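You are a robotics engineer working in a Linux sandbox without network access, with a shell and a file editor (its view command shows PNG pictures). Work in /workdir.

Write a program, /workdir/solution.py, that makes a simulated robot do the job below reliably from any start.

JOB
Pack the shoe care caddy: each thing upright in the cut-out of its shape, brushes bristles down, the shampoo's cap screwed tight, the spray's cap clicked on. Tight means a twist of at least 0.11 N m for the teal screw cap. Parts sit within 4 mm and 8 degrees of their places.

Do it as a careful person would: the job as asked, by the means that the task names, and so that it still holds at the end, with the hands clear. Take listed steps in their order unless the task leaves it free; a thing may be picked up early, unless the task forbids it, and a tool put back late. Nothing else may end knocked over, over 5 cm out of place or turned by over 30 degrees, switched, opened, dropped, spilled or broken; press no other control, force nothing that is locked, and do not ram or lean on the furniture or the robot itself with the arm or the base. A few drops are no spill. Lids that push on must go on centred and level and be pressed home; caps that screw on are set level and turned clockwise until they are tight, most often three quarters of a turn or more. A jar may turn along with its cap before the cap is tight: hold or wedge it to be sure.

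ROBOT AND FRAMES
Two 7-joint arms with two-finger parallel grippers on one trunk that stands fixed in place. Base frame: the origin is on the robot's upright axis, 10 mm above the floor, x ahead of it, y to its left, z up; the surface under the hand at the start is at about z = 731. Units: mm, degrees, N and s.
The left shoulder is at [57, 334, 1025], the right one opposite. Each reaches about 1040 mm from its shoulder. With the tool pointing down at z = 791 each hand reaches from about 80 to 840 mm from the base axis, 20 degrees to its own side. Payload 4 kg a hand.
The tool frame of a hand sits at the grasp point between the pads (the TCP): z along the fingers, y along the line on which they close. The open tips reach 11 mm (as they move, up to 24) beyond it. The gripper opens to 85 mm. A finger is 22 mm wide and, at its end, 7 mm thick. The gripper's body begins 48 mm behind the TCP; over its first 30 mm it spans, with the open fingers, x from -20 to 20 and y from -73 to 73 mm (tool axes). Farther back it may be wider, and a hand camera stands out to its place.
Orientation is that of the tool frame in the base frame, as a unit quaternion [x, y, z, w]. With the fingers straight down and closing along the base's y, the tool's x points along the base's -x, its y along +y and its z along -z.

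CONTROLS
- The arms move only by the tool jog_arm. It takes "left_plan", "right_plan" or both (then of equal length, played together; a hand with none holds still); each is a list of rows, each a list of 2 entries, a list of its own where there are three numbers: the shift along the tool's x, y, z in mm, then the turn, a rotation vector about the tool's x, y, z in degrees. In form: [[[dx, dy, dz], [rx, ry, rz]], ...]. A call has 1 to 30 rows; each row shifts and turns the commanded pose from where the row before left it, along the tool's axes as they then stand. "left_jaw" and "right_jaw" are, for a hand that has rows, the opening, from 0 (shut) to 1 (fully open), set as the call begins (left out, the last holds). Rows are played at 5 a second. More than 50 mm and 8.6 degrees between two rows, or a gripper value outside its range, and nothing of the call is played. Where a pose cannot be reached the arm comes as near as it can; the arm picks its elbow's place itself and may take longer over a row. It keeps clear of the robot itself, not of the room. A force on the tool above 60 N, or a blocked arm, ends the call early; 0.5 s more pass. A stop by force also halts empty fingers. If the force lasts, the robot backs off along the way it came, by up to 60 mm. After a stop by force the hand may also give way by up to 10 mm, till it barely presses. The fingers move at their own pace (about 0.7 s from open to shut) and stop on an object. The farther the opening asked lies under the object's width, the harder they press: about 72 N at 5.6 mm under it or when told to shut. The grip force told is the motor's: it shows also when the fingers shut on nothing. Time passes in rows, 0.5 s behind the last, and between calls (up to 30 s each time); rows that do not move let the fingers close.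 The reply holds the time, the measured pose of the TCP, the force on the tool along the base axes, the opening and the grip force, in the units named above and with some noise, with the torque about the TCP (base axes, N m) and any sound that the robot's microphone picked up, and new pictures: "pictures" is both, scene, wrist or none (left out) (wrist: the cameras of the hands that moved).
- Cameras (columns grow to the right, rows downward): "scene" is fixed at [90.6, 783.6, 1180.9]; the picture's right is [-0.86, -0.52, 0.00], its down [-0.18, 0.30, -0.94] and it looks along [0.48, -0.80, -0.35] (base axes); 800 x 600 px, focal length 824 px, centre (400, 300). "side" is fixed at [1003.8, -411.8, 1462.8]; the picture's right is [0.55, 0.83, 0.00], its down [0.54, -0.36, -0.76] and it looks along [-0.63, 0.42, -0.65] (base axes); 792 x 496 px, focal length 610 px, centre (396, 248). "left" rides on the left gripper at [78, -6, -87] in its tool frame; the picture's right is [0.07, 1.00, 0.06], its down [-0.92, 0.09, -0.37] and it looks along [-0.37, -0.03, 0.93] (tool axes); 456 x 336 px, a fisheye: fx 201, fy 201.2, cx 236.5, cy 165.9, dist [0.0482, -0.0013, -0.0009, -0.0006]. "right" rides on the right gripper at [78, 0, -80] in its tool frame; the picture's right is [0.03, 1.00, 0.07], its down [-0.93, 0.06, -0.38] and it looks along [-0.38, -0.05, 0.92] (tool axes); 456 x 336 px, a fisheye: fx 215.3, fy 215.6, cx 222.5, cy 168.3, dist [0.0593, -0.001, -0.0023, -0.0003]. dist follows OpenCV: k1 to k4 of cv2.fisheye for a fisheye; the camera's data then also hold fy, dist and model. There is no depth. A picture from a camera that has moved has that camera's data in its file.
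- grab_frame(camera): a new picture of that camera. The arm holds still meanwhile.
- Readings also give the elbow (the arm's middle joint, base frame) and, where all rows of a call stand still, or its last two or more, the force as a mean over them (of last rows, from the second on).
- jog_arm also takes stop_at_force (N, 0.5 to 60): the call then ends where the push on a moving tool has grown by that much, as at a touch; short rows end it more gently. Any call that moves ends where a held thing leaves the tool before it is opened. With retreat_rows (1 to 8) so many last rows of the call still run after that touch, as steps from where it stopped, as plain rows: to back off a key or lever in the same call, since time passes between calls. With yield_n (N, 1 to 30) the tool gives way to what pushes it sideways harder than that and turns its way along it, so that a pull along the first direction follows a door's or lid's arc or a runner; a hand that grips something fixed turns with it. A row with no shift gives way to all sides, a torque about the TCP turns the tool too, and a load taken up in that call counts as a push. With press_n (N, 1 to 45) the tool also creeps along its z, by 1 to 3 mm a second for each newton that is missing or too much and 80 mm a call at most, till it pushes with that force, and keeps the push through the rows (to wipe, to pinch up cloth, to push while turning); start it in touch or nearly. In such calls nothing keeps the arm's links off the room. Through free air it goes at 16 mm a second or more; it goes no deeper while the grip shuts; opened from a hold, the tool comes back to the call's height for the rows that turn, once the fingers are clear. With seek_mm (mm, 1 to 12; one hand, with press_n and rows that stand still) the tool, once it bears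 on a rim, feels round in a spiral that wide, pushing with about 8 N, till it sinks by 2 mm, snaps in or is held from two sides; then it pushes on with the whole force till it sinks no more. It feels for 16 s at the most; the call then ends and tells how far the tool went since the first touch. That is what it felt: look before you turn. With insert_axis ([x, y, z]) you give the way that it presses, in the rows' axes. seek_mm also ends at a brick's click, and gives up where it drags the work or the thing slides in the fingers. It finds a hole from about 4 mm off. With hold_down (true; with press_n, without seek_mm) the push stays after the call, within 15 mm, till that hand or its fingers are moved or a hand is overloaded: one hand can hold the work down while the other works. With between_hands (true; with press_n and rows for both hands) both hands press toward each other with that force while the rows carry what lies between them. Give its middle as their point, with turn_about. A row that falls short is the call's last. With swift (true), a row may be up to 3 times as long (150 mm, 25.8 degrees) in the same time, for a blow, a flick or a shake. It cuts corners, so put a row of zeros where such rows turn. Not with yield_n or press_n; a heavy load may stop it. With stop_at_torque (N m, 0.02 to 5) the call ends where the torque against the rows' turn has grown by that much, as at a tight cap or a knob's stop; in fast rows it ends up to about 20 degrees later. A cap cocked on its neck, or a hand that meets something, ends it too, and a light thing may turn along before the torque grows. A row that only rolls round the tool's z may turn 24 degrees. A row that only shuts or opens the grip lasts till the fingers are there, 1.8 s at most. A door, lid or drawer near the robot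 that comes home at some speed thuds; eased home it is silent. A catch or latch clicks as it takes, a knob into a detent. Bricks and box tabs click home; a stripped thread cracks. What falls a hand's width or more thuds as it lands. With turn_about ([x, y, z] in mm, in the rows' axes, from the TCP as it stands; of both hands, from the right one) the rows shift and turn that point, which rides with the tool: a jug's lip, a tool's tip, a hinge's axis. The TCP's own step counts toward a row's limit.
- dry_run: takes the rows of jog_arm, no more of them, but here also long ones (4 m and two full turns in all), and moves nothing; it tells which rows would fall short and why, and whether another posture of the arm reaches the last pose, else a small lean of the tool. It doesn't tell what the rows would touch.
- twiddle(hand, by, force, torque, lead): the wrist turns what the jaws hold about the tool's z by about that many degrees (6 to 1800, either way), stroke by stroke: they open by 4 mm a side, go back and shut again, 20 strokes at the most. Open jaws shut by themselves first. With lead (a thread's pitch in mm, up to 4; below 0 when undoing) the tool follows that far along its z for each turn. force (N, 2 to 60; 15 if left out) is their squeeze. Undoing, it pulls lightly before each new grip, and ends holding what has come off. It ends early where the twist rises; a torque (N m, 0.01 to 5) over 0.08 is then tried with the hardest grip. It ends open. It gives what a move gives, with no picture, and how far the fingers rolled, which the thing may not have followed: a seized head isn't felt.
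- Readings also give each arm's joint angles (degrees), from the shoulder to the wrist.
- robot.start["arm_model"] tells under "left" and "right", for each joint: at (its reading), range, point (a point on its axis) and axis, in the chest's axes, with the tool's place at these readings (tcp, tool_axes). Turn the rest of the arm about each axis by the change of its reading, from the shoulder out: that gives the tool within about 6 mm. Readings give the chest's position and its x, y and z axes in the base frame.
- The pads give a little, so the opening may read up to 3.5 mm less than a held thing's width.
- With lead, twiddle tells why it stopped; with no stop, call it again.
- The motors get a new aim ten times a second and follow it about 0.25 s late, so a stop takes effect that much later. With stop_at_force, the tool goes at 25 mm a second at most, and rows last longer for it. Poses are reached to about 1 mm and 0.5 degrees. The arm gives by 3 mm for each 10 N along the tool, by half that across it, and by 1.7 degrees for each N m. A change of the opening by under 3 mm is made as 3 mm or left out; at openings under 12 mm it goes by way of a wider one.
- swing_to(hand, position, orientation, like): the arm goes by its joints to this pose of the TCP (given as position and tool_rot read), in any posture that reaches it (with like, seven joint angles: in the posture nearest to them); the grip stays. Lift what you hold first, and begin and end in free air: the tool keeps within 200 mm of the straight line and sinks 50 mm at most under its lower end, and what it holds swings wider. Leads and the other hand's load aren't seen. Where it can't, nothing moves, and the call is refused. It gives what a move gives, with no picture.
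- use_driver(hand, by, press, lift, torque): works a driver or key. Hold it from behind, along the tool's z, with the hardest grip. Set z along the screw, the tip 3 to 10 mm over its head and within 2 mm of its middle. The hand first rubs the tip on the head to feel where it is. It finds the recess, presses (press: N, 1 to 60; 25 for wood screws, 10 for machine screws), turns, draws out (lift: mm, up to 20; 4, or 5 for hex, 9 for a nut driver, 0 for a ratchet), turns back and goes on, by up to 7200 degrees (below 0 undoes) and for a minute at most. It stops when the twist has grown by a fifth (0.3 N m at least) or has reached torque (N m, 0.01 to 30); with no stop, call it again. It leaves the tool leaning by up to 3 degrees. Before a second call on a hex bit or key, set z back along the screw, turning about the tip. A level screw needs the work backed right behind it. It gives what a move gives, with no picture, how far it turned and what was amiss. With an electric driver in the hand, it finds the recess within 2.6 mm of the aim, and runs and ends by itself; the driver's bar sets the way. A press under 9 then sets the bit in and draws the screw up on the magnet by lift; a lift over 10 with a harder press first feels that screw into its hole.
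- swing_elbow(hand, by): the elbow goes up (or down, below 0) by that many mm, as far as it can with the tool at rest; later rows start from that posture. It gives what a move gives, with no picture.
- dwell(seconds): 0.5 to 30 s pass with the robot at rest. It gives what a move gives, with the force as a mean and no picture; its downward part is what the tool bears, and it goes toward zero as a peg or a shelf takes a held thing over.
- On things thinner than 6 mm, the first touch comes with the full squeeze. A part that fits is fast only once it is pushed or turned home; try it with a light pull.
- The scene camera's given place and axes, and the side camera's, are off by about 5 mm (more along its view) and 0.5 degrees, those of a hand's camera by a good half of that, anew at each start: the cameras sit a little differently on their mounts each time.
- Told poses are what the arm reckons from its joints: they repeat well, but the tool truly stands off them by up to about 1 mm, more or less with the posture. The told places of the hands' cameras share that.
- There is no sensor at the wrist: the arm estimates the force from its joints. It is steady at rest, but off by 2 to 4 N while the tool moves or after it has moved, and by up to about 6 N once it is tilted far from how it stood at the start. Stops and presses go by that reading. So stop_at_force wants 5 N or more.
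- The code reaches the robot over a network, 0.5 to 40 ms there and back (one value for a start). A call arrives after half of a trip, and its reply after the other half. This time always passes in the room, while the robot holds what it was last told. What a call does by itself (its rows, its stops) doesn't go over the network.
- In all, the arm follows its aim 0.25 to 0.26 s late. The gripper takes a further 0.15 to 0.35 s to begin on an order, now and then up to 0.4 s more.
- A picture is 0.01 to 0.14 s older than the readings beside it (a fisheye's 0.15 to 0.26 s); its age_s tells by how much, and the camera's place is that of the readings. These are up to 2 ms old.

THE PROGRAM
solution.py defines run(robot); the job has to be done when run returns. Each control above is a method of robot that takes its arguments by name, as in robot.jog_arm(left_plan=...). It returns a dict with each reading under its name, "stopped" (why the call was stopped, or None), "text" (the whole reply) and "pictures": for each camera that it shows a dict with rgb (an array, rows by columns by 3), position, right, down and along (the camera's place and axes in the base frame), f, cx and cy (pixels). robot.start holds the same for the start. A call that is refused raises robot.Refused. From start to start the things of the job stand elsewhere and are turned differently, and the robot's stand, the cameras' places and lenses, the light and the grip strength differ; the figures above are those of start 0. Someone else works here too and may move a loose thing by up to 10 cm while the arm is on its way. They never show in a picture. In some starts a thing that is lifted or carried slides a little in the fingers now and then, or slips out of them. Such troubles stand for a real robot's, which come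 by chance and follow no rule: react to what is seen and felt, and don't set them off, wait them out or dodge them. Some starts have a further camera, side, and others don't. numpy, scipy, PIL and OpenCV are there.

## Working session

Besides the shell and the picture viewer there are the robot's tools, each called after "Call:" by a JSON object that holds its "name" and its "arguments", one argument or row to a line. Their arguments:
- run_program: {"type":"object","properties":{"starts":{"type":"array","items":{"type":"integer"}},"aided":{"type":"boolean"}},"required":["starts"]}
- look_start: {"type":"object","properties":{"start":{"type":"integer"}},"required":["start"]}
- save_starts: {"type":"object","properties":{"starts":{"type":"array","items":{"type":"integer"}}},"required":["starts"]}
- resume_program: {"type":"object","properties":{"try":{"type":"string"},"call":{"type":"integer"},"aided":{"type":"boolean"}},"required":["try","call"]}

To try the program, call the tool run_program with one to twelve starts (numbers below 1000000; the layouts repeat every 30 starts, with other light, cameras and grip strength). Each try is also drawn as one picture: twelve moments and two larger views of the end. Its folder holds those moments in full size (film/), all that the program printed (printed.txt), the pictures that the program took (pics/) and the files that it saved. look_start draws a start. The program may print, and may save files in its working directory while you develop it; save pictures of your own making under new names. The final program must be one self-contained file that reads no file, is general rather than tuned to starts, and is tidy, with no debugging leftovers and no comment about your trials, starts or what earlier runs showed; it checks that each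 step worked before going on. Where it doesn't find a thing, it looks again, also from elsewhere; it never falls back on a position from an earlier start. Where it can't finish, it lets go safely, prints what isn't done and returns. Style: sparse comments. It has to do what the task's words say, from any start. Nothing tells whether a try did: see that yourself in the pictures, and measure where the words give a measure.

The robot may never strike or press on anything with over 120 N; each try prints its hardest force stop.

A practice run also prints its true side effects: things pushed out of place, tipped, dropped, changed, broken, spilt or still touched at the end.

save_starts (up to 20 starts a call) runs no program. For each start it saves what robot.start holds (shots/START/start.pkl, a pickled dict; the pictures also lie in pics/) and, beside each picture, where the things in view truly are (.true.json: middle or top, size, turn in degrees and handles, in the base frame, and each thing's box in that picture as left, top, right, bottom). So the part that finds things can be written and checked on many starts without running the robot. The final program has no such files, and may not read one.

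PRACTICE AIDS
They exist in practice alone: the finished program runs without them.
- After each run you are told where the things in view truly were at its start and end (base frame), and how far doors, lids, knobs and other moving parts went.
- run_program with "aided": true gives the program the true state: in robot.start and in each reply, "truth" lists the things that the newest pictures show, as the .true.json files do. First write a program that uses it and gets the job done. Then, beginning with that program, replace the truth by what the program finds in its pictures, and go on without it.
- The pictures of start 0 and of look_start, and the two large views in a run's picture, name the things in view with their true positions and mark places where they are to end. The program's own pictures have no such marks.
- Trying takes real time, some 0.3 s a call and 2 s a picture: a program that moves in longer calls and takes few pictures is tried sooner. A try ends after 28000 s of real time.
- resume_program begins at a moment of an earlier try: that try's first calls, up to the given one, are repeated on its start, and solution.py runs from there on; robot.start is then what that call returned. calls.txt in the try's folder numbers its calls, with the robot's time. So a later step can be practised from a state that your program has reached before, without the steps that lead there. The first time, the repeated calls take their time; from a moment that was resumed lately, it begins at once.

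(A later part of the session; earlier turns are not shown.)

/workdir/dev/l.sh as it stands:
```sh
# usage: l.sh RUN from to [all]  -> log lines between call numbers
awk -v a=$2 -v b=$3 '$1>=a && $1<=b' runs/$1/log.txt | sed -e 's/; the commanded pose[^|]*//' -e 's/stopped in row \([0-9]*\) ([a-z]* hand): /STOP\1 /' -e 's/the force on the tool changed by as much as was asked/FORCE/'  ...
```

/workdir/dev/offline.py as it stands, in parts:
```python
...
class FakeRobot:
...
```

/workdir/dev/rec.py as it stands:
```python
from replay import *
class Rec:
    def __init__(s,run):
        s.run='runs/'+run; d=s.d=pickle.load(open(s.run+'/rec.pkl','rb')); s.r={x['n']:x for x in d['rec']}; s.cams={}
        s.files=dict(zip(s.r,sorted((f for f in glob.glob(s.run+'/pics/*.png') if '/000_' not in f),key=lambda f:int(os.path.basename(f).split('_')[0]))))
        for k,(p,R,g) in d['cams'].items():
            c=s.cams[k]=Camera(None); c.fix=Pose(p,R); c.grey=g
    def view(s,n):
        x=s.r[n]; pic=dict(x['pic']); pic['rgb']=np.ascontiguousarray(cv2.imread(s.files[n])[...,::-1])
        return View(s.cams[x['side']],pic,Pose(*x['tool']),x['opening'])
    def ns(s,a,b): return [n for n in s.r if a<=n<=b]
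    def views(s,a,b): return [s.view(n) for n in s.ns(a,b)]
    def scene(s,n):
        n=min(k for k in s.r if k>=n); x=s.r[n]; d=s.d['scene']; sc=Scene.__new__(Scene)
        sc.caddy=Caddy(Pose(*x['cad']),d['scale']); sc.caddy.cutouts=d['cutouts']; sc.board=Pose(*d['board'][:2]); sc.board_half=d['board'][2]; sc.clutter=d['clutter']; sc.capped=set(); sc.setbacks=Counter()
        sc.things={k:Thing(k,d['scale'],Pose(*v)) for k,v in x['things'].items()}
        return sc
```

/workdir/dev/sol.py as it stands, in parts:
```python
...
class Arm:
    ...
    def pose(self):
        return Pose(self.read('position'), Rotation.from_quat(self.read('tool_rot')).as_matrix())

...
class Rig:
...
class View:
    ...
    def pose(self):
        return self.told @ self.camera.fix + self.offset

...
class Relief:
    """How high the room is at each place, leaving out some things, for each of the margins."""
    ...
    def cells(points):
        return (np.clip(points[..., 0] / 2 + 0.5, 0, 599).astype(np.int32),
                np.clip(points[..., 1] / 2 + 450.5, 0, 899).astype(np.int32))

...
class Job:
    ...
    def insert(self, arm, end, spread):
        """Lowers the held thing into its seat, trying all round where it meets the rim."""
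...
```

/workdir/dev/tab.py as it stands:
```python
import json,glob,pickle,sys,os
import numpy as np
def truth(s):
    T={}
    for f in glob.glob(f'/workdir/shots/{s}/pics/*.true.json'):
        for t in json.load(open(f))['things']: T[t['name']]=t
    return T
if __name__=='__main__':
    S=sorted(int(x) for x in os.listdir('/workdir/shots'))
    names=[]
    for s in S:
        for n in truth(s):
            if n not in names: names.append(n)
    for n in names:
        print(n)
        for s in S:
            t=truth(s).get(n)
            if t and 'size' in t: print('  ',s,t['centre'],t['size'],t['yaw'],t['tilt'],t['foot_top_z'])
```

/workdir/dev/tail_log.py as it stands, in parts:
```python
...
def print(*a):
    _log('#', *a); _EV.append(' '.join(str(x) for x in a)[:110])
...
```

Call:
{"name": "run_program", "arguments": {
  "starts": [28,13,21,22,18,15,24,14],
  "aided": true
}}

```text
start 28: the program ran to its end; ended at 1141 s after 568 calls; force stops 0; side effects: none; picture: runs/022_start28/film.png
truly, at the start (base frame, mm): shoe care caddy middle [528.0, -15.0, 777.0], turned -88.0 degrees; shoe shampoo bottle middle [584.0, 232.0, 814.0], turned -73.0 degrees; rain guard spray can middle [509.0, -238.0, 822.0], turned 17.0 degrees; whitener stick middle [464.0, 234.0, 802.0], turned 100.0 degrees; red lace packet middle [308.0, -37.0, 791.0], turned -58.0 degrees; long sole brush middle [387.0, -212.0, 781.0], turned 110.0 degrees; oval soft brush middle [321.0, 243.0, 781.0], turned 126.0 degrees; yellow suede eraser middle [334.0, -356.0, 780.0], turned 158.0 degrees; leather wax tin middle [322.0, 75.0, 778.0], turned -149.0 degrees; teal screw cap middle [370.0, -27.0, 771.0], turned 72.0 degrees; white spray cap middle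 [554.0, -311.0, 778.0], turned -69.0 degrees; care kit work board middle [475.0, -10.0, 756.0], turned -87.0 degrees
truly, at the end (base frame, mm): shoe care caddy middle [529.0, -15.0, 777.0], turned -88.0 degrees; shoe shampoo bottle middle [579.0, 82.0, 826.0], turned -91.0 degrees; rain guard spray can middle [581.0, 5.0, 834.0], turned 34.0 degrees; whitener stick middle [583.0, -57.0, 815.0], turned 32.0 degrees; red lace packet middle [586.0, -117.0, 803.0], turned -88.0 degrees; long sole brush middle [471.0, 45.0, 793.0], turned -88.0 degrees; oval soft brush middle [525.0, 65.0, 793.0], turned 93.0 degrees; yellow suede eraser middle [525.0, -30.0, 792.0], turned 92.0 degrees; leather wax tin middle [494.0, -112.0, 790.0], turned -147.0 degrees; teal screw cap middle [579.0, 82.0, 875.0], turned 70.0 degrees; white spray cap middle [581.0, 5.0, 884.0], turned -67.0 degrees; red brush pot middle [549.0, 566.0, 791.0], turned 122.0 degrees; green brush pot middle [644.0, 500.0, 791.0], turned 116.0 degrees; dish soap bottle middle [750.0, 539.0, 883.0], turned -169.0 degrees
truly, parts that move: dish soap flip lid turns from 0 (shut) to 150 (open) degrees: 88 at the start, 88 to 88 on the way, 88 at the end; white left trainer tongue turns from 0 (shut) to 150 (open) degrees: 45.8 at the start, 45.8 to 45.8 on the way, 45.8 at the end
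calls 568 t 1142 real 1181 cpu 41 | 65! eraser slipped | fish_out eraser | 250! whitener stick slipped | slid  stick 9 | 335! lace packet is no longer where it was | twist 0.10 | twist 0.55 | press home | heard: snap | The caddy is packed and both caps are on.

start 13: the program ran to its end; ended at 1161 s after 597 calls; force stops 0; side effects: none; picture: runs/022_start13/film.png
truly, at the start (base frame, mm): shoe care caddy middle [575.0, -17.0, 708.0], turned -86.0 degrees; shoe shampoo bottle middle [457.0, 190.0, 742.0], turned -136.0 degrees; rain guard spray can middle [448.0, -380.0, 749.0], turned -46.0 degrees; whitener stick middle [571.0, 301.0, 732.0], turned 92.0 degrees; red lace packet middle [449.0, -326.0, 722.0], turned -96.0 degrees; long sole brush middle [634.0, -264.0, 712.0], turned 62.0 degrees; oval soft brush middle [416.0, 278.0, 712.0], turned -165.0 degrees; yellow suede eraser middle [437.0, -131.0, 711.0], turned 34.0 degrees; leather wax tin middle [393.0, 103.0, 710.0], turned 142.0 degrees; teal screw cap middle [550.0, 187.0, 704.0], turned 149.0 degrees; white spray cap middle [373.0, -159.0, 709.0], turned 172.0 degrees; dish soap flip lid middle [794.0, 407.0, 930.0], turned to 88.0 degrees (shut 0.0, open 150.0); red brush pot middle [596.0, 513.0, 726.0], turned 92.0 degrees; green brush pot middle [706.0, 431.0, 726.0], turned 87.0 degrees; care kit work board middle [528.0, -28.0, 690.0], turned -90.0 degrees; dish soap bottle middle [814.0, 414.0, 797.0], turned -162.0 degrees
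truly, at the end (base frame, mm): shoe care caddy middle [574.0, -17.0, 708.0], turned -86.0 degrees; shoe shampoo bottle middle [617.0, 73.0, 754.0], turned -89.0 degrees; rain guard spray can middle [622.0, 3.0, 761.0], turned -28.0 degrees; whitener stick middle [626.0, -52.0, 743.0], turned 95.0 degrees; red lace packet middle [629.0, -108.0, 733.0], turned -86.0 degrees; long sole brush middle [520.0, 36.0, 723.0], turned 94.0 degrees; oval soft brush middle [568.0, 56.0, 723.0], turned -85.0 degrees; yellow suede eraser middle [571.0, -30.0, 723.0], turned -86.0 degrees; leather wax tin middle [544.0, -105.0, 721.0], turned 86.0 degrees; teal screw cap middle [617.0, 73.0, 798.0], turned 149.0 degrees; white spray cap middle [622.0, 3.0, 807.0], turned 175.0 degrees; red brush pot middle [596.0, 513.0, 726.0], turned 92.0 degrees; green brush pot middle [706.0, 431.0, 726.0], turned 87.0 degrees; dish soap bottle middle [814.0, 414.0, 797.0], turned -162.0 degrees
truly, parts that move: dish soap flip lid turns from 0 (shut) to 150 (open) degrees: 88 at the start, 88 to 88 on the way, 88 at the end; white left trainer tongue turns from 0 (shut) to 150 (open) degrees: 46 at the start, 46 to 46 on the way, 46 at the end
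calls 597 t 1161 real 1192 cpu 43 | 102! oval brush slipped | pass_over oval brush |  stick gap 13 |  stick gap 15 | 414! shampoo slipped | twist 0.03 | twist 0.50 | heard: snap | The caddy is packed and both caps are on.

start 21: the program ran to its end; ended at 1016 s after 522 calls; force stops 0; side effects: none; picture: runs/022_start21/film.png
truly, at the start (base frame, mm): shoe care caddy middle [697.0, -68.0, 767.0], turned 95.0 degrees; shoe shampoo bottle middle [442.0, -129.0, 804.0], turned 155.0 degrees; rain guard spray can middle [736.0, -332.0, 812.0], turned 6.0 degrees; whitener stick middle [726.0, 124.0, 793.0], turned -101.0 degrees; red lace packet middle [427.0, -290.0, 782.0], turned 132.0 degrees; long sole brush middle [683.0, -437.0, 771.0], turned -154.0 degrees; oval soft brush middle [549.0, 250.0, 771.0], turned -8.0 degrees; yellow suede eraser middle [507.0, -266.0, 770.0], turned 40.0 degrees; leather wax tin middle [407.0, -15.0, 768.0], turned -119.0 degrees; teal screw cap middle [695.0, 288.0, 762.0], turned -177.0 degrees; white spray cap middle [528.0, -525.0, 768.0], turned -177.0 degrees; care kit work board middle [590.0, -116.0, 746.0], turned -85.0 degrees
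truly, at the end (base frame, mm): shoe care caddy middle [698.0, -68.0, 767.0], turned 95.0 degrees; shoe shampoo bottle middle [652.0, -168.0, 817.0], turned 92.0 degrees; rain guard spray can middle [646.0, -91.0, 825.0], turned -19.0 degrees; whitener stick middle [641.0, -29.0, 805.0], turned -85.0 degrees; red lace packet middle [635.0, 31.0, 794.0], turned -175.0 degrees; long sole brush middle [758.0, -126.0, 784.0], turned -85.0 degrees; oval soft brush middle [704.0, -149.0, 784.0], turned -86.0 degrees; yellow suede eraser middle [701.0, -53.0, 783.0], turned 95.0 degrees; leather wax tin middle [729.0, 30.0, 781.0], turned -24.0 degrees; teal screw cap middle [652.0, -168.0, 866.0], turned 109.0 degrees; white spray cap middle [646.0, -91.0, 875.0], turned -166.0 degrees; red brush pot middle [667.0, 493.0, 784.0], turned 95.0 degrees; green brush pot middle [742.0, 409.0, 784.0], turned 59.0 degrees; dish soap flip lid middle [840.0, 396.0, 1038.0], turned to 88.0 degrees (shut 0.0, open 150.0)
truly, parts that move: dish soap flip lid turns from 0 (shut) to 150 (open) degrees: 88 at the start, 88 to 88 on the way, 88 at the end; white left trainer tongue turns from 0 (shut) to 150 (open) degrees: 45.9 at the start, 45.9 to 45.9 on the way, 45.9 at the end
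calls 522 t 1016 real 1046 cpu 41 | 54! eraser is no longer where it was | 171! sole brush slipped | 348! screw cap slipped | twist 0.00*3 | twist 0.53 | press home | heard: snap | The caddy is packed and both caps are on.

start 22: the program ran to its end; ended at 1848 s after 782 calls; force stops 0; side effects: none; picture: runs/022_start22/film.png
truly, at the start (base frame, mm): shoe care caddy middle [652.0, -199.0, 688.0], turned -82.0 degrees; shoe shampoo bottle middle [649.0, 88.0, 721.0], turned -27.0 degrees; rain guard spray can middle [707.0, -402.0, 728.0], turned -113.0 degrees; whitener stick middle [655.0, -8.0, 711.0], turned 108.0 degrees; red lace packet middle [580.0, -554.0, 701.0], turned 62.0 degrees; long sole brush middle [603.0, -431.0, 691.0], turned -24.0 degrees; oval soft brush middle [746.0, 103.0, 691.0], turned -73.0 degrees; yellow suede eraser middle [462.0, -160.0, 690.0], turned -93.0 degrees; leather wax tin middle [465.0, -103.0, 689.0], turned 151.0 degrees; teal screw cap middle [779.0, -9.0, 683.0], turned -179.0 degrees; white spray cap middle [454.0, -326.0, 689.0], turned -97.0 degrees; dish soap flip lid middle [894.0, 192.0, 913.0], turned to 88.0 degrees (shut 0.0, open 150.0); green brush pot middle [793.0, 217.0, 705.0], turned 84.0 degrees; care kit work board middle [611.0, -206.0, 669.0], turned -96.0 degrees; red brush pot middle [786.0, 311.0, 705.0], turned 84.0 degrees
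truly, at the end (base frame, mm): shoe care caddy middle [652.0, -198.0, 688.0], turned -82.0 degrees; shoe shampoo bottle middle [688.0, -108.0, 732.0], turned -85.0 degrees; rain guard spray can middle [853.0, -98.0, 682.0], turned -50.0 degrees; whitener stick middle [704.0, -230.0, 722.0], turned 98.0 degrees; red lace packet middle [711.0, -284.0, 712.0], turned 98.0 degrees; long sole brush middle [595.0, -150.0, 702.0], turned -82.0 degrees; oval soft brush middle [642.0, -127.0, 702.0], turned -82.0 degrees; yellow suede eraser middle [650.0, -211.0, 702.0], turned -82.0 degrees; leather wax tin middle [628.0, -287.0, 700.0], turned 74.0 degrees; teal screw cap middle [688.0, -108.0, 776.0], turned 171.0 degrees; white spray cap middle [454.0, -326.0, 689.0], turned -97.0 degrees; yellow soap tub middle [939.0, 68.0, 706.0], turned 124.0 degrees; dish soap flip lid middle [894.0, 192.0, 913.0], turned to 88.0 degrees (shut 0.0, open 150.0); dish soap bottle middle [915.0, 192.0, 779.0], turned -180.0 degrees; white left trainer tongue middle [934.0, -292.0, 794.0], turned to 45.9 degrees (shut 0.0, open 150.0); green brush pot middle [793.0, 217.0, 705.0], turned 84.0 degrees
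truly, parts that move: dish soap flip lid turns from 0 (shut) to 150 (open) degrees: 88 at the start, 88 to 88 on the way, 88 at the end; white left trainer tongue turns from 0 (shut) to 150 (open) degrees: 45.9 at the start, 45.9 to 45.9 on the way, 45.9 at the end
calls 782 t 1848 real 1954 cpu 341 | 170! wax tin slipped | packet gap 14 | packet gap 15 | twist 0.38 | 468! spray can slipped | 514! there is no way to take spray can to its | 530! there is no way to take spray can to its | 546! there is no way to take spray can to its | 562! there is no way to take spray can to its | 672! there is no way to take spray can to its | 689! there is no way to take spray can to its | 717! there is no way to take spray can to its | 733! there is no way to take spray can to its | 749! there is no way to take spray can to its | 766! there is no way to take spray can to its | 782! there is no way to take spray can to its |                   ^^^^^^^^^^^^^^^^^^^^^^^^^^^^^^^^^^^^^^^
RuntimeError: too many setbacks

start 18: the program ran to its end; ended at 1478 s after 718 calls; force stops 0; side effects: none; picture: runs/022_start18/film.png
truly, at the start (base frame, mm): shoe care caddy middle [551.0, -3.0, 791.0], turned 104.0 degrees; shoe shampoo bottle middle [364.0, 19.0, 829.0], turned -149.0 degrees; rain guard spray can middle [470.0, -305.0, 837.0], turned 27.0 degrees; whitener stick middle [443.0, 318.0, 817.0], turned -112.0 degrees; red lace packet middle [364.0, -248.0, 806.0], turned -172.0 degrees; long sole brush middle [361.0, -177.0, 795.0], turned 143.0 degrees; oval soft brush middle [315.0, 128.0, 795.0], turned 153.0 degrees; yellow suede eraser middle [614.0, -233.0, 794.0], turned -31.0 degrees; leather wax tin middle [416.0, 254.0, 792.0],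 turned 139.0 degrees; teal screw cap middle [579.0, 263.0, 786.0], turned 89.0 degrees; white spray cap middle [602.0, -282.0, 792.0], turned -126.0 degrees; dish soap flip lid middle [642.0, 496.0, 1067.0], turned to 88.0 degrees (shut 0.0, open 150.0); care kit work board middle [459.0, 4.0, 770.0], turned -84.0 degrees; dish soap bottle middle [665.0, 506.0, 904.0], turned -157.0 degrees; green brush pot middle [538.0, 504.0, 809.0], turned 148.0 degrees; yellow soap tub middle [801.0, 419.0, 810.0], turned 113.0 degrees
truly, at the end (base frame, mm): shoe care caddy middle [552.0, -2.0, 791.0], turned 104.0 degrees; shoe shampoo bottle middle [522.0, -109.0, 842.0], turned 101.0 degrees; rain guard spray can middle [503.0, -33.0, 850.0], turned 25.0 degrees; whitener stick middle [488.0, 28.0, 830.0], turned -136.0 degrees; red lace packet middle [473.0, 87.0, 819.0], turned 14.0 degrees; long sole brush middle [621.0, -50.0, 808.0], turned 104.0 degrees; oval soft brush middle [571.0, -82.0, 808.0], turned 104.0 degrees; yellow suede eraser middle [553.0, 13.0, 807.0], turned 104.0 degrees; leather wax tin middle [567.0, 102.0, 805.0], turned 137.0 degrees; teal screw cap middle [522.0, -109.0, 891.0], turned 85.0 degrees; white spray cap middle [503.0, -33.0, 901.0], turned 145.0 degrees; green brush pot middle [538.0, 504.0, 809.0], turned 148.0 degrees; dish soap bottle middle [665.0, 506.0, 904.0], turned -157.0 degrees; red brush pot middle [529.0, 623.0, 809.0], turned 96.0 degrees; clear water sprayer middle [759.0, 628.0, 884.0], turned -145.0 degrees
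truly, parts that move: dish soap flip lid turns from 0 (shut) to 150 (open) degrees: 88 at the start, 88 to 88 on the way, 88 at the end; white left trainer tongue turns from 0 (shut) to 150 (open) degrees: 45.8 at the start, 45.8 to 45.8 on the way, 45.8 at the end; water sprayer trigger turns from 0 (shut) to 24 (open) degrees: -0 at the start, -0 to -0 on the way, -0 at the end
calls 718 t 1478 real 1540 cpu 90 | 129! sole brush is no longer where it was | 252! lace packet slipped | make_room lace packet | fish_out lace packet | twist 0.00 | twist 0.39 | heard: thud | 591! spray cap slipped | 653! fingers did not close on spray cap | press home | heard: snap | The caddy is packed and both caps are on.

start 15: the program ran to its end; ended at 953 s after 497 calls; force stops 0; side effects: none; picture: runs/022_start15/film.png
truly, at the start (base frame, mm): shoe care caddy middle [639.0, -36.0, 782.0], turned -73.0 degrees; shoe shampoo bottle middle [561.0, 168.0, 820.0], turned 158.0 degrees; rain guard spray can middle [571.0, -433.0, 827.0], turned 59.0 degrees; whitener stick middle [655.0, 341.0, 808.0], turned -50.0 degrees; red lace packet middle [722.0, -393.0, 796.0], turned -147.0 degrees; long sole brush middle [478.0, -281.0, 786.0], turned 75.0 degrees; oval soft brush middle [690.0, 206.0, 786.0], turned 61.0 degrees; yellow suede eraser middle [765.0, -272.0, 785.0], turned 43.0 degrees; leather wax tin middle [454.0, -34.0, 783.0], turned -139.0 degrees; teal screw cap middle [609.0, 300.0, 777.0], turned -60.0 degrees; white spray cap middle [635.0, -418.0, 783.0], turned 99.0 degrees; care kit work board middle [580.0, -28.0, 761.0], turned -85.0 degrees; red brush pot middle [618.0, 572.0, 796.0], turned 123.0 degrees; dish soap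 flip lid middle [829.0, 484.0, 1029.0], turned to 88.0 degrees (shut 0.0, open 150.0); green brush pot middle [739.0, 507.0, 796.0], turned 124.0 degrees
truly, at the end (base frame, mm): shoe care caddy middle [639.0, -36.0, 782.0], turned -73.0 degrees; shoe shampoo bottle middle [662.0, 72.0, 832.0], turned 104.0 degrees; rain guard spray can middle [686.0, -2.0, 840.0], turned 61.0 degrees; whitener stick middle [704.0, -62.0, 821.0], turned -74.0 degrees; red lace packet middle [723.0, -121.0, 809.0], turned -73.0 degrees; long sole brush middle [566.0, 7.0, 799.0], turned 107.0 degrees; oval soft brush middle [614.0, 41.0, 799.0], turned 107.0 degrees; yellow suede eraser middle [638.0, -51.0, 798.0], turned -73.0 degrees; leather wax tin middle [628.0, -140.0, 796.0], turned -137.0 degrees; teal screw cap middle [662.0, 72.0, 882.0], turned -77.0 degrees; white spray cap middle [686.0, -2.0, 891.0], turned -154.0 degrees; red brush pot middle [618.0, 572.0, 796.0], turned 123.0 degrees; dish soap flip lid middle [829.0, 484.0, 1029.0], turned to 88.0 degrees (shut 0.0, open 150.0); green brush pot middle [739.0, 507.0, 796.0], turned 124.0 degrees
truly, parts that move: dish soap flip lid turns from 0 (shut) to 150 (open) degrees: 88 at the start, 88 to 88 on the way, 88 at the end; white left trainer tongue turns from 0 (shut) to 150 (open) degrees: 45.9 at the start, 45.9 to 45.9 on the way, 45.9 at the end
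calls 497 t 953 real 1001 cpu 27 | 122! fingers did not close on sole brush | 215! whitener stick slipped | 329! screw cap slipped | twist -0.01 | twist 0.22 | press home | heard: snap | The caddy is packed and both caps are on.

start 24: the program ran to its end; ended at 1341 s after 666 calls; force stops 0; side effects: none; picture: runs/022_start24/film.png
truly, at the start (base frame, mm): shoe care caddy middle [546.0, -5.0, 728.0], turned -83.0 degrees; shoe shampoo bottle middle [536.0, 320.0, 763.0], turned -112.0 degrees; rain guard spray can middle [406.0, -368.0, 770.0], turned -75.0 degrees; whitener stick middle [603.0, 352.0, 752.0], turned 102.0 degrees; red lace packet middle [464.0, -341.0, 741.0], turned -169.0 degrees; long sole brush middle [524.0, -236.0, 732.0], turned 14.0 degrees; oval soft brush middle [472.0, 182.0, 732.0], turned -103.0 degrees; yellow suede eraser middle [421.0, -127.0, 731.0], turned 117.0 degrees; leather wax tin middle [347.0, 116.0, 729.0], turned 12.0 degrees; teal screw cap middle [418.0, 285.0, 723.0], turned 137.0 degrees; white spray cap middle [551.0, -350.0, 729.0], turned -39.0 degrees; care kit work board middle [504.0, -7.0, 708.0], turned -83.0 degrees; dish soap flip lid middle [735.0, 512.0, 950.0], turned to 88.0 degrees (shut 0.0, open 150.0); green brush pot middle [605.0, 475.0, 741.0], turned 120.0 degrees; red brush pot middle [559.0, 565.0, 741.0], turned 97.0 degrees
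truly, at the end (base frame, mm): shoe care caddy middle [547.0, -4.0, 728.0], turned -83.0 degrees; shoe shampoo bottle middle [586.0, 90.0, 774.0], turned -86.0 degrees; rain guard spray can middle [595.0, 19.0, 782.0], turned -113.0 degrees; whitener stick middle [602.0, -38.0, 764.0], turned 37.0 degrees; red lace packet middle [608.0, -95.0, 753.0], turned -83.0 degrees; long sole brush middle [487.0, 48.0, 743.0], turned -83.0 degrees; oval soft brush middle [537.0, 71.0, 743.0], turned -83.0 degrees; yellow suede eraser middle [545.0, -18.0, 742.0], turned -83.0 degrees; leather wax tin middle [521.0, -97.0, 741.0], turned -40.0 degrees; teal screw cap middle [586.0, 90.0, 820.0], turned 142.0 degrees; white spray cap middle [595.0, 19.0, 829.0], turned 153.0 degrees; red brush pot middle [559.0, 565.0, 741.0], turned 97.0 degrees; dish soap flip lid middle [735.0, 512.0, 950.0], turned to 88.0 degrees (shut 0.0, open 150.0); green brush pot middle [605.0, 475.0, 741.0], turned 120.0 degrees; dish soap bottle middle [740.0, 533.0, 816.0], turned -102.0 degrees
truly, parts that move: dish soap flip lid turns from 0 (shut) to 150 (open) degrees: 88 at the start, 88 to 88 on the way, 88 at the end; white left trainer tongue turns from 0 (shut) to 150 (open) degrees: 45.9 at the start, 45.9 to 45.9 on the way, 45.9 at the end
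calls 666 t 1340 real 1390 cpu 96 | 263! shampoo slipped | twist 0.01*3 | twist 0.16 | twist 0.43 | 437! spray cap slipped | make_room spray cap | press home | heard: snap | The caddy is packed and both caps are on.

start 14: the program ran to its end; ended at 979 s after 518 calls; force stops 0; side effects: none; picture: runs/022_start14/film.png
truly, at the start (base frame, mm): shoe care caddy middle [568.0, -74.0, 770.0], turned -76.0 degrees; shoe shampoo bottle middle [639.0, 169.0, 807.0], turned 32.0 degrees; rain guard spray can middle [617.0, -459.0, 814.0], turned 103.0 degrees; whitener stick middle [518.0, 141.0, 795.0], turned 26.0 degrees; red lace packet middle [435.0, -135.0, 784.0], turned 117.0 degrees; long sole brush middle [356.0, -180.0, 774.0], turned -88.0 degrees; oval soft brush middle [572.0, 244.0, 774.0], turned -90.0 degrees; yellow suede eraser middle [374.0, -57.0, 773.0], turned 109.0 degrees; leather wax tin middle [395.0, -313.0, 771.0], turned 32.0 degrees; teal screw cap middle [322.0, 42.0, 764.0], turned 44.0 degrees; white spray cap middle [681.0, -305.0, 771.0], turned -17.0 degrees; care kit work board middle [510.0, -96.0, 749.0], turned -84.0 degrees; white left trainer tongue middle [881.0, -112.0, 890.0], turned to 45.9 degrees (shut 0.0, open 150.0); green brush pot middle [605.0, 410.0, 783.0], turned 96.0 degrees
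truly, at the end (base frame, mm): shoe care caddy middle [568.0, -74.0, 770.0], turned -76.0 degrees; shoe shampoo bottle middle [597.0, 31.0, 819.0], turned 102.0 degrees; rain guard spray can middle [615.0, -44.0, 827.0], turned 86.0 degrees; whitener stick middle [630.0, -103.0, 808.0], turned 45.0 degrees; red lace packet middle [645.0, -161.0, 796.0], turned 104.0 degrees; long sole brush middle [498.0, -28.0, 786.0], turned 104.0 degrees; oval soft brush middle [548.0, 4.0, 786.0], turned -75.0 degrees; yellow suede eraser middle [568.0, -89.0, 785.0], turned -76.0 degrees; leather wax tin middle [553.0, -176.0, 783.0], turned 31.0 degrees; teal screw cap middle [597.0, 31.0, 868.0], turned 49.0 degrees; white spray cap middle [615.0, -44.0, 877.0], turned -18.0 degrees; red brush pot middle [529.0, 487.0, 783.0], turned 118.0 degrees; green brush pot middle [605.0, 410.0, 783.0], turned 96.0 degrees; dish soap bottle middle [723.0, 412.0, 867.0], turned -117.0 degrees
truly, parts that move: white left trainer tongue turns from 0 (shut) to 150 (open) degrees: 45.9 at the start, 45.9 to 45.9 on the way, 45.9 at the end; dish soap flip lid turns from 0 (shut) to 150 (open) degrees: 88 at the start, 88 to 88 on the way, 88 at the end
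calls 518 t 979 real 1037 cpu 28 | eraser gap 11 | 102! oval brush slipped | 300! screw cap is no longer where it was | twist 0.00 | twist -0.01 | twist 0.02 | twist 0.00 | twist 0.01 | twist 0.00*2 | twist 0.01 | twist 0.09 | twist 0.80 | 439! spray can slipped | heard: snap | The caddy is packed and both caps are on.
```

```bash
cd /workdir && sh dev/l.sh 022_start15 113 123 all | cut -c1-210 | tail -7; echo; sh dev/l.sh 022_start18 592 690 | cut -c1-170 | grep -v "refit\|track\|FORCE"; sh dev/l.sh 022_start18 650 653 all | cut -c1-190; echo; grep "stop_at_torque" runs/022_start14/log.txt | sed -e 's/F \[[^]]*\]//' -e 's/ w .*stopped in row \([0-9]*\).*/ STOP\1/' -e 's/ w .*//' -e 's/  */ /g' | cut -c1-130
```

```text
 118 242.3 < track sole brush at [ 477.2 -280.2 787.2] tilt 0 sc 0.84 | err [-14.8 -50.2 1.2] tilt 0 yaw 0.1
 119 244.1 . jog_a r 6 {stop_at_force: 7} [ 471.9 -302.2 813.7] yaw 75.0 [-0. -0.] F [ 0.2 -0.2 1.3] T [-0.02 0.07 0.06] w 46.4 0.0 
 120 244.1 < track sole brush at [ 477.3 -280.2 787.3] tilt 0 sc 0.84 | err [-14.7 -50.2 1.3] tilt 0 yaw 0.1
 121 244.8 . jog_a r 1 {stop_at_force: 7} [ 471.9 -302.1 813.9] yaw 75.0 [-0. -0.] F [ 0.2 -0.2 1.4] T [0. 0.07 0.06] w 46.4 0.0 
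 122 246.3 . jog_a r 2 {right_jaw: 0.3} [ 471.4 -302.1 813.7] yaw 75.0 [-0. -0.] F [ 0.3 -0.2 1.2] T [ 0.03 0.15 -0.03] w 25.2 0.0 
 122 246.3 ! SETBACK the fingers did not close on the sole brush
 123 247.2 . jog_a r 2 {right_jaw: 0.3} [ 471.4 -302.1 813.8] yaw 75.0 [-0. -0.] F [ 0.3 -0.3 1.2] T [ 0.03 0.15 -0.05] w 25.2 0.1 

 598 1223.2 < examine spray cap at [ 623.3 -317.2 797.4] tilt 90 sc 0.75 | err [ 0.3 -0.2 -0.6] tilt 90 yaw 0.0 belief 0.71 
 613 1257.4 < examine spray cap at [ 623.5 -317.1 797.8] tilt 90 sc 0.58 | err [ 0.5 -0.1 -0.2] tilt 90 yaw 0.0 belief 0.54 
 613 1257.4 > reach_for right cost 15.5 w 41.3 grasp [-15. 0. 19.] lean 0/0 end [ 389. -171. 797.]
 624 1275.4 < follow False [0. 0. 0.] [0. 0. 0.] err [-0.1 -0.3 0.4] tilt 90 yaw 0.0
 627 1278.6 < lower spray cap gap 1.2 off [-0.26 0.41]
 629 1281.7 > advance === spray cap
 645 1329.5 < examine spray cap at [ 386.4 -155.4 798. ] tilt 90 sc 0.66 | err [-0.6 -0.4 -0. ] tilt 90 yaw 0.0 belief 0.62 
 645 1329.5 > reach_for right cost 9.8 w 41.3 grasp [11. 0. 29.] lean 45/45 end [373. -85. 777.]
 653 1345.4 ! SETBACK the fingers did not close on the spray cap
 655 1348.7 > advance === spray cap
 672 1393.0 < examine spray cap at [ 386.9 -156.2 797.9] tilt 90 sc 0.71 | err [-0.1 -0.2 0.9] tilt 90 yaw 0.0 belief 0.67 
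 672 1393.0 > reach_for right cost 12.3 w 41.3 grasp [-11. 0. 29.] lean 45/45 end [502. -34. 885.]
 683 1412.7 < follow False [0. 0. 0.] [0. 0. 0.] err [ 0. -1. -0.1] tilt 0 yaw 0.0
 686 1419.1 < lower spray cap gap 2.0 off [0. 0.21]
 687 1420.0 < insert True gap 1.6
 689 1423.2 > advance === spray cap
 650 1342.6 . jog_a r 9 {stop_at_force: 7} [ 386.4 -141.2 809.8] yaw -90.6 [-45. 0.] F [ 0.3 -0.1 0.8] T [ 0.19 0.08 -0.24] w 55.4 0.1 
 651 1342.6 < track spray cap at [ 386.5 -155.5 798.9] tilt 90 sc 0.66 | err [-0.5 -0.5 0.9] tilt 90 yaw 0.0
 652 1343.3 . jog_a r 1 {stop_at_force: 7} [ 386.5 -141.2 810. ] yaw -90.6 [-45. 0.] F [ 0.2 -0.2 0.8] T [ 0.19 0.07 -0.22] w 55.4 0.2 
 653 1345.4 . jog_a r 2 {right_jaw: 0.46} [ 386.6 -140.7 809.1] yaw -90.6 [-45. 0.] F [0.4 0.1 1.6] T [ 0.19 0.13 -0.23] w 49.5 1.8 
 653 1345.4 ! SETBACK the fingers did not close on the spray cap

 347 666.3 . jog_a l 15 {'stop_at_torque': 0.22} [595.9 31.3 892. ] yaw 165.3 [0. 0.] T [-0.32 -0.06 -0.1 ]
 348 671.9 . jog_a l 15 {'stop_at_torque': 0.29} [596.4 31.4 891.6] yaw 120.1 [ 0. -0.] T [-0.09 0.15 0.09]
 349 673.4 ! jog_a l 15 {'stop_at_torque': 0.1} [595.9 31.1 891.5] yaw 112.7 [ 0. -0.] T [-0.2 0.09 0.06] STOP3
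 354 685.5 . jog_a l 15 {'stop_at_torque': 0.36} [596.7 31.6 891.2] yaw 165.1 [-0. -0.] T [-0.18 0.12 0.08]
 355 689.4 . jog_a l 15 {'stop_at_torque': 0.16} [596. 30.7 890.4] yaw 120.0 [ 0. -0.] T [-0.03 -0.33 0.03]
 356 691.8 ! jog_a l 15 {'stop_at_torque': 0.21} [595.9 30.8 890.3] yaw 101.4 [ 0. -0.] T [ 0.08 -0.18 0.03] STOP7
 361 703.7 . jog_a l 15 {'stop_at_torque': 0.25} [596.7 31. 889.8] yaw 164.8 [0. 0.] T [ 0.01 -0.06 0.02]
 362 705.9 ! jog_a l 15 {'stop_at_torque': 0.2} [596.6 31.4 889.7] yaw 149.0 [ 0. -0.] T [-0.27 -0.07 -0.1 ] STOP7
 367 716.4 . jog_a l 15 {'stop_at_torque': 0.09} [595.9 31.2 889.2] yaw 165.2 [0. 0.] T [-0.18 -0.09 0.07]
 368 718.8 ! jog_a l 15 {'stop_at_torque': 0.16} [596. 31.4 889.2] yaw 142.6 [0. 0.] T [-0.07 -0.03 0.1 ] STOP8
 373 731.2 . jog_a l 15 {'stop_at_torque': 0.32} [595.9 31.1 889.2] yaw 165.2 [0. 0.] T [-0.44 0.18 0.07]
 374 735.6 . jog_a l 15 {'stop_at_torque': 0.15} [596. 31.4 888.9] yaw 120.0 [ 0. -0.] T [-0.23 -0.05 0.1 ]
 375 739.1 . jog_a l 15 {'stop_at_torque': 0.12} [596.1 31.7 888.7] yaw 74.9 [ 0. -0.] T [-0.09 0.16 0.22]
 376 742.6 . jog_a l 15 {'stop_at_torque': 0.06} [596.3 31.4 888.3] yaw 30.3 [-0. -0.] T [ 0.1 -0.12 0.03]
 380 755.0 . jog_a l 15 {'stop_at_torque': 0.2} [596. 31. 886.7] yaw 165.1 [0. 0.] T [-0.31 -0.23 0.02]
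 381 757.5 ! jog_a l 15 {'stop_at_torque': 0.2} [595.8 31.6 886.4] yaw 145.6 [ 0. -0.] T [-0.05 0. -0.03] STOP8
 386 766.5 ! jog_a l 15 {'stop_at_torque': 0.16} [596. 31.2 887.9] yaw -170.1 [0. 0.] T [-0.07 -0.08 0.01] STOP9
 391 777.8 . jog_a l 15 {'stop_at_torque': 0.32} [596. 31. 887.4] yaw 164.8 [ 0. -0.] T [-0.06 -0.06 -0.03]
 392 782.5 . jog_a l 15 {'stop_at_torque': 0.23} [596.6 31.7 886.8] yaw 119.9 [ 0. -0.] T [-0.16 0.02 0.08]
 393 783.6 ! jog_a l 15 {'stop_at_torque': 0.12} [596.6 31.7 886.8] yaw 115.4 [ 0. -0.] T [-0.2 -0.15 0.03] STOP3
 398 792.5 ! jog_a l 15 {'stop_at_torque': 0.2} [596. 30.7 887. ] yaw -158.1 [0. 0.] T [-0.09 -0.2 0.06] STOP4
 403 798.9 ! jog_a l 15 {'stop_at_torque': 0.08} [596.3 31. 886.5] yaw -150.9 [-0. -0.] T [ 0.02 -0.09 0.2 ] STOP2
 408 805.3 ! jog_a l 15 {'stop_at_torque': 0.31} [596.4 31.7 887.2] yaw -153.3 [-0. -0.] T [-0.15 0.1 0.13] STOP3
```

```bash
cd /workdir && sh dev/l.sh 022_start22 468 720 | cut -c1-170 | grep -v "refit\|track\|FORCE" | head -40; cat > /tmp/f.py <<'EOF'
import sys; sys.path.insert(0,'/workdir/dev')
from offline import *
from rec import Rec
r=Rec('022_start22'); sc=r.scene(520); rig=Rig(FakeRobot(22)); name='spray can'; th=sc.things[name]
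R=Relief(sc,[name]); im=R.tops[...,0]; c=R.cells(th.centre)
im=np.clip((im-sc.board.p[2]+20)*1.5,0,255).astype(np.uint8); im=cv2.cvtColor(im,cv2.COLOR_GRAY2BGR)
im[R.cells(th.points)]=(0,0,255)
im=im[c[0]-112:c[0]+56,c[1]-84:c[1]+84]
ns=r.ns(500,514)
cv2.imwrite('/tmp/can22.png',np.hstack([cv2.resize(im[::-1,::-1],None,fx=2,fy=2,interpolation=cv2.INTER_NEAREST)]+[r.view(n).picture['rgb'][...,::-1] for n in ns[1:4:2]]))
print(th.pose.R.round(2),[(a.shoulder.round(),a.reach,a.hand) for a in rig.arms])
EOF
python /tmp/f.py
```

```text
 468 907.4 ! SETBACK the spray can slipped out of the fingers
 468 907.4 > advance === spray can
 474 918.4 < examine spray can at [ 682.3 -344. 692.3] tilt 90 sc 0.24 | err [-170.7 -246. 10.3] tilt 90 yaw 0.0 belief 0.20 
 474 918.4 > sweep left
 489 953.9 > sweep right
 514 1008.8 < examine spray can at [851.8 -98.6 681.3] tilt 90 sc 0.54 | err [-1.2 -0.6 -0.7] tilt 90 yaw 0.0 belief 0.47 
 514 1008.8 > pass_over spray can
 514 1008.8 < pass_over (False, False)
 514 1008.8 > make_room spray can
 514 1008.8 < make_room (False, False)
 514 1008.8 > fish_out spray can
 514 1008.8 < fish_out (False, False)
 514 1008.8 > draw_free spray can
 514 1008.8 < draw_free (False, False)
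 514 1008.8 ! SETBACK there is no way to take the spray can to its place
 514 1008.8 > advance === spray can
 530 1072.7 < examine spray can at [851.9 -98.6 681.4] tilt 90 sc 0.54 | err [-1.1 -0.6 -0.6] tilt 90 yaw 0.0 belief 0.47 
 530 1072.7 > pass_over spray can
 530 1072.7 < pass_over (False, False)
 530 1072.7 > make_room spray can
 530 1072.7 < make_room (False, False)
 530 1072.7 > fish_out spray can
 530 1072.7 < fish_out (False, False)
 530 1072.7 > draw_free spray can
 530 1072.7 < draw_free (False, False)
 530 1072.7 ! SETBACK there is no way to take the spray can to its place
 530 1072.7 > advance === spray can
 546 1136.2 < examine spray can at [852. -98.6 681.3] tilt 90 sc 0.53 | err [-1. -0.6 -0.7] tilt 90 yaw 0.0 belief 0.46 
 546 1136.2 > pass_over spray can
 546 1136.2 < pass_over (False, False)
 546 1136.2 > make_room spray can
 546 1136.2 < make_room (False, False)
 546 1136.2 > fish_out spray can
 546 1136.2 < fish_out (False, False)
 546 1136.2 > draw_free spray can
 546 1136.2 < draw_free (False, False)
 546 1136.2 ! SETBACK there is no way to take the spray can to its place
 546 1136.2 > advance === spray can
 562 1197.7 < examine spray can at [851.8 -98.7 681.1] tilt 90 sc 0.54 | err [-1.2 -0.7 -0.9] tilt 90 yaw 0.0 belief 0.47 
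 562 1197.7 > pass_over spray can
[[ 0.   -0.65  0.76]
 [ 0.    0.76  0.65]
 [-1.   -0.    0.  ]] [(array([  59.,  335., 1025.]), np.float64(728.2248117155384), np.float64(309.5005492725556)), (array([  62., -335., 1025.]), np.float64(728.1547475789018), np.float64(309.5000161550891))]
```

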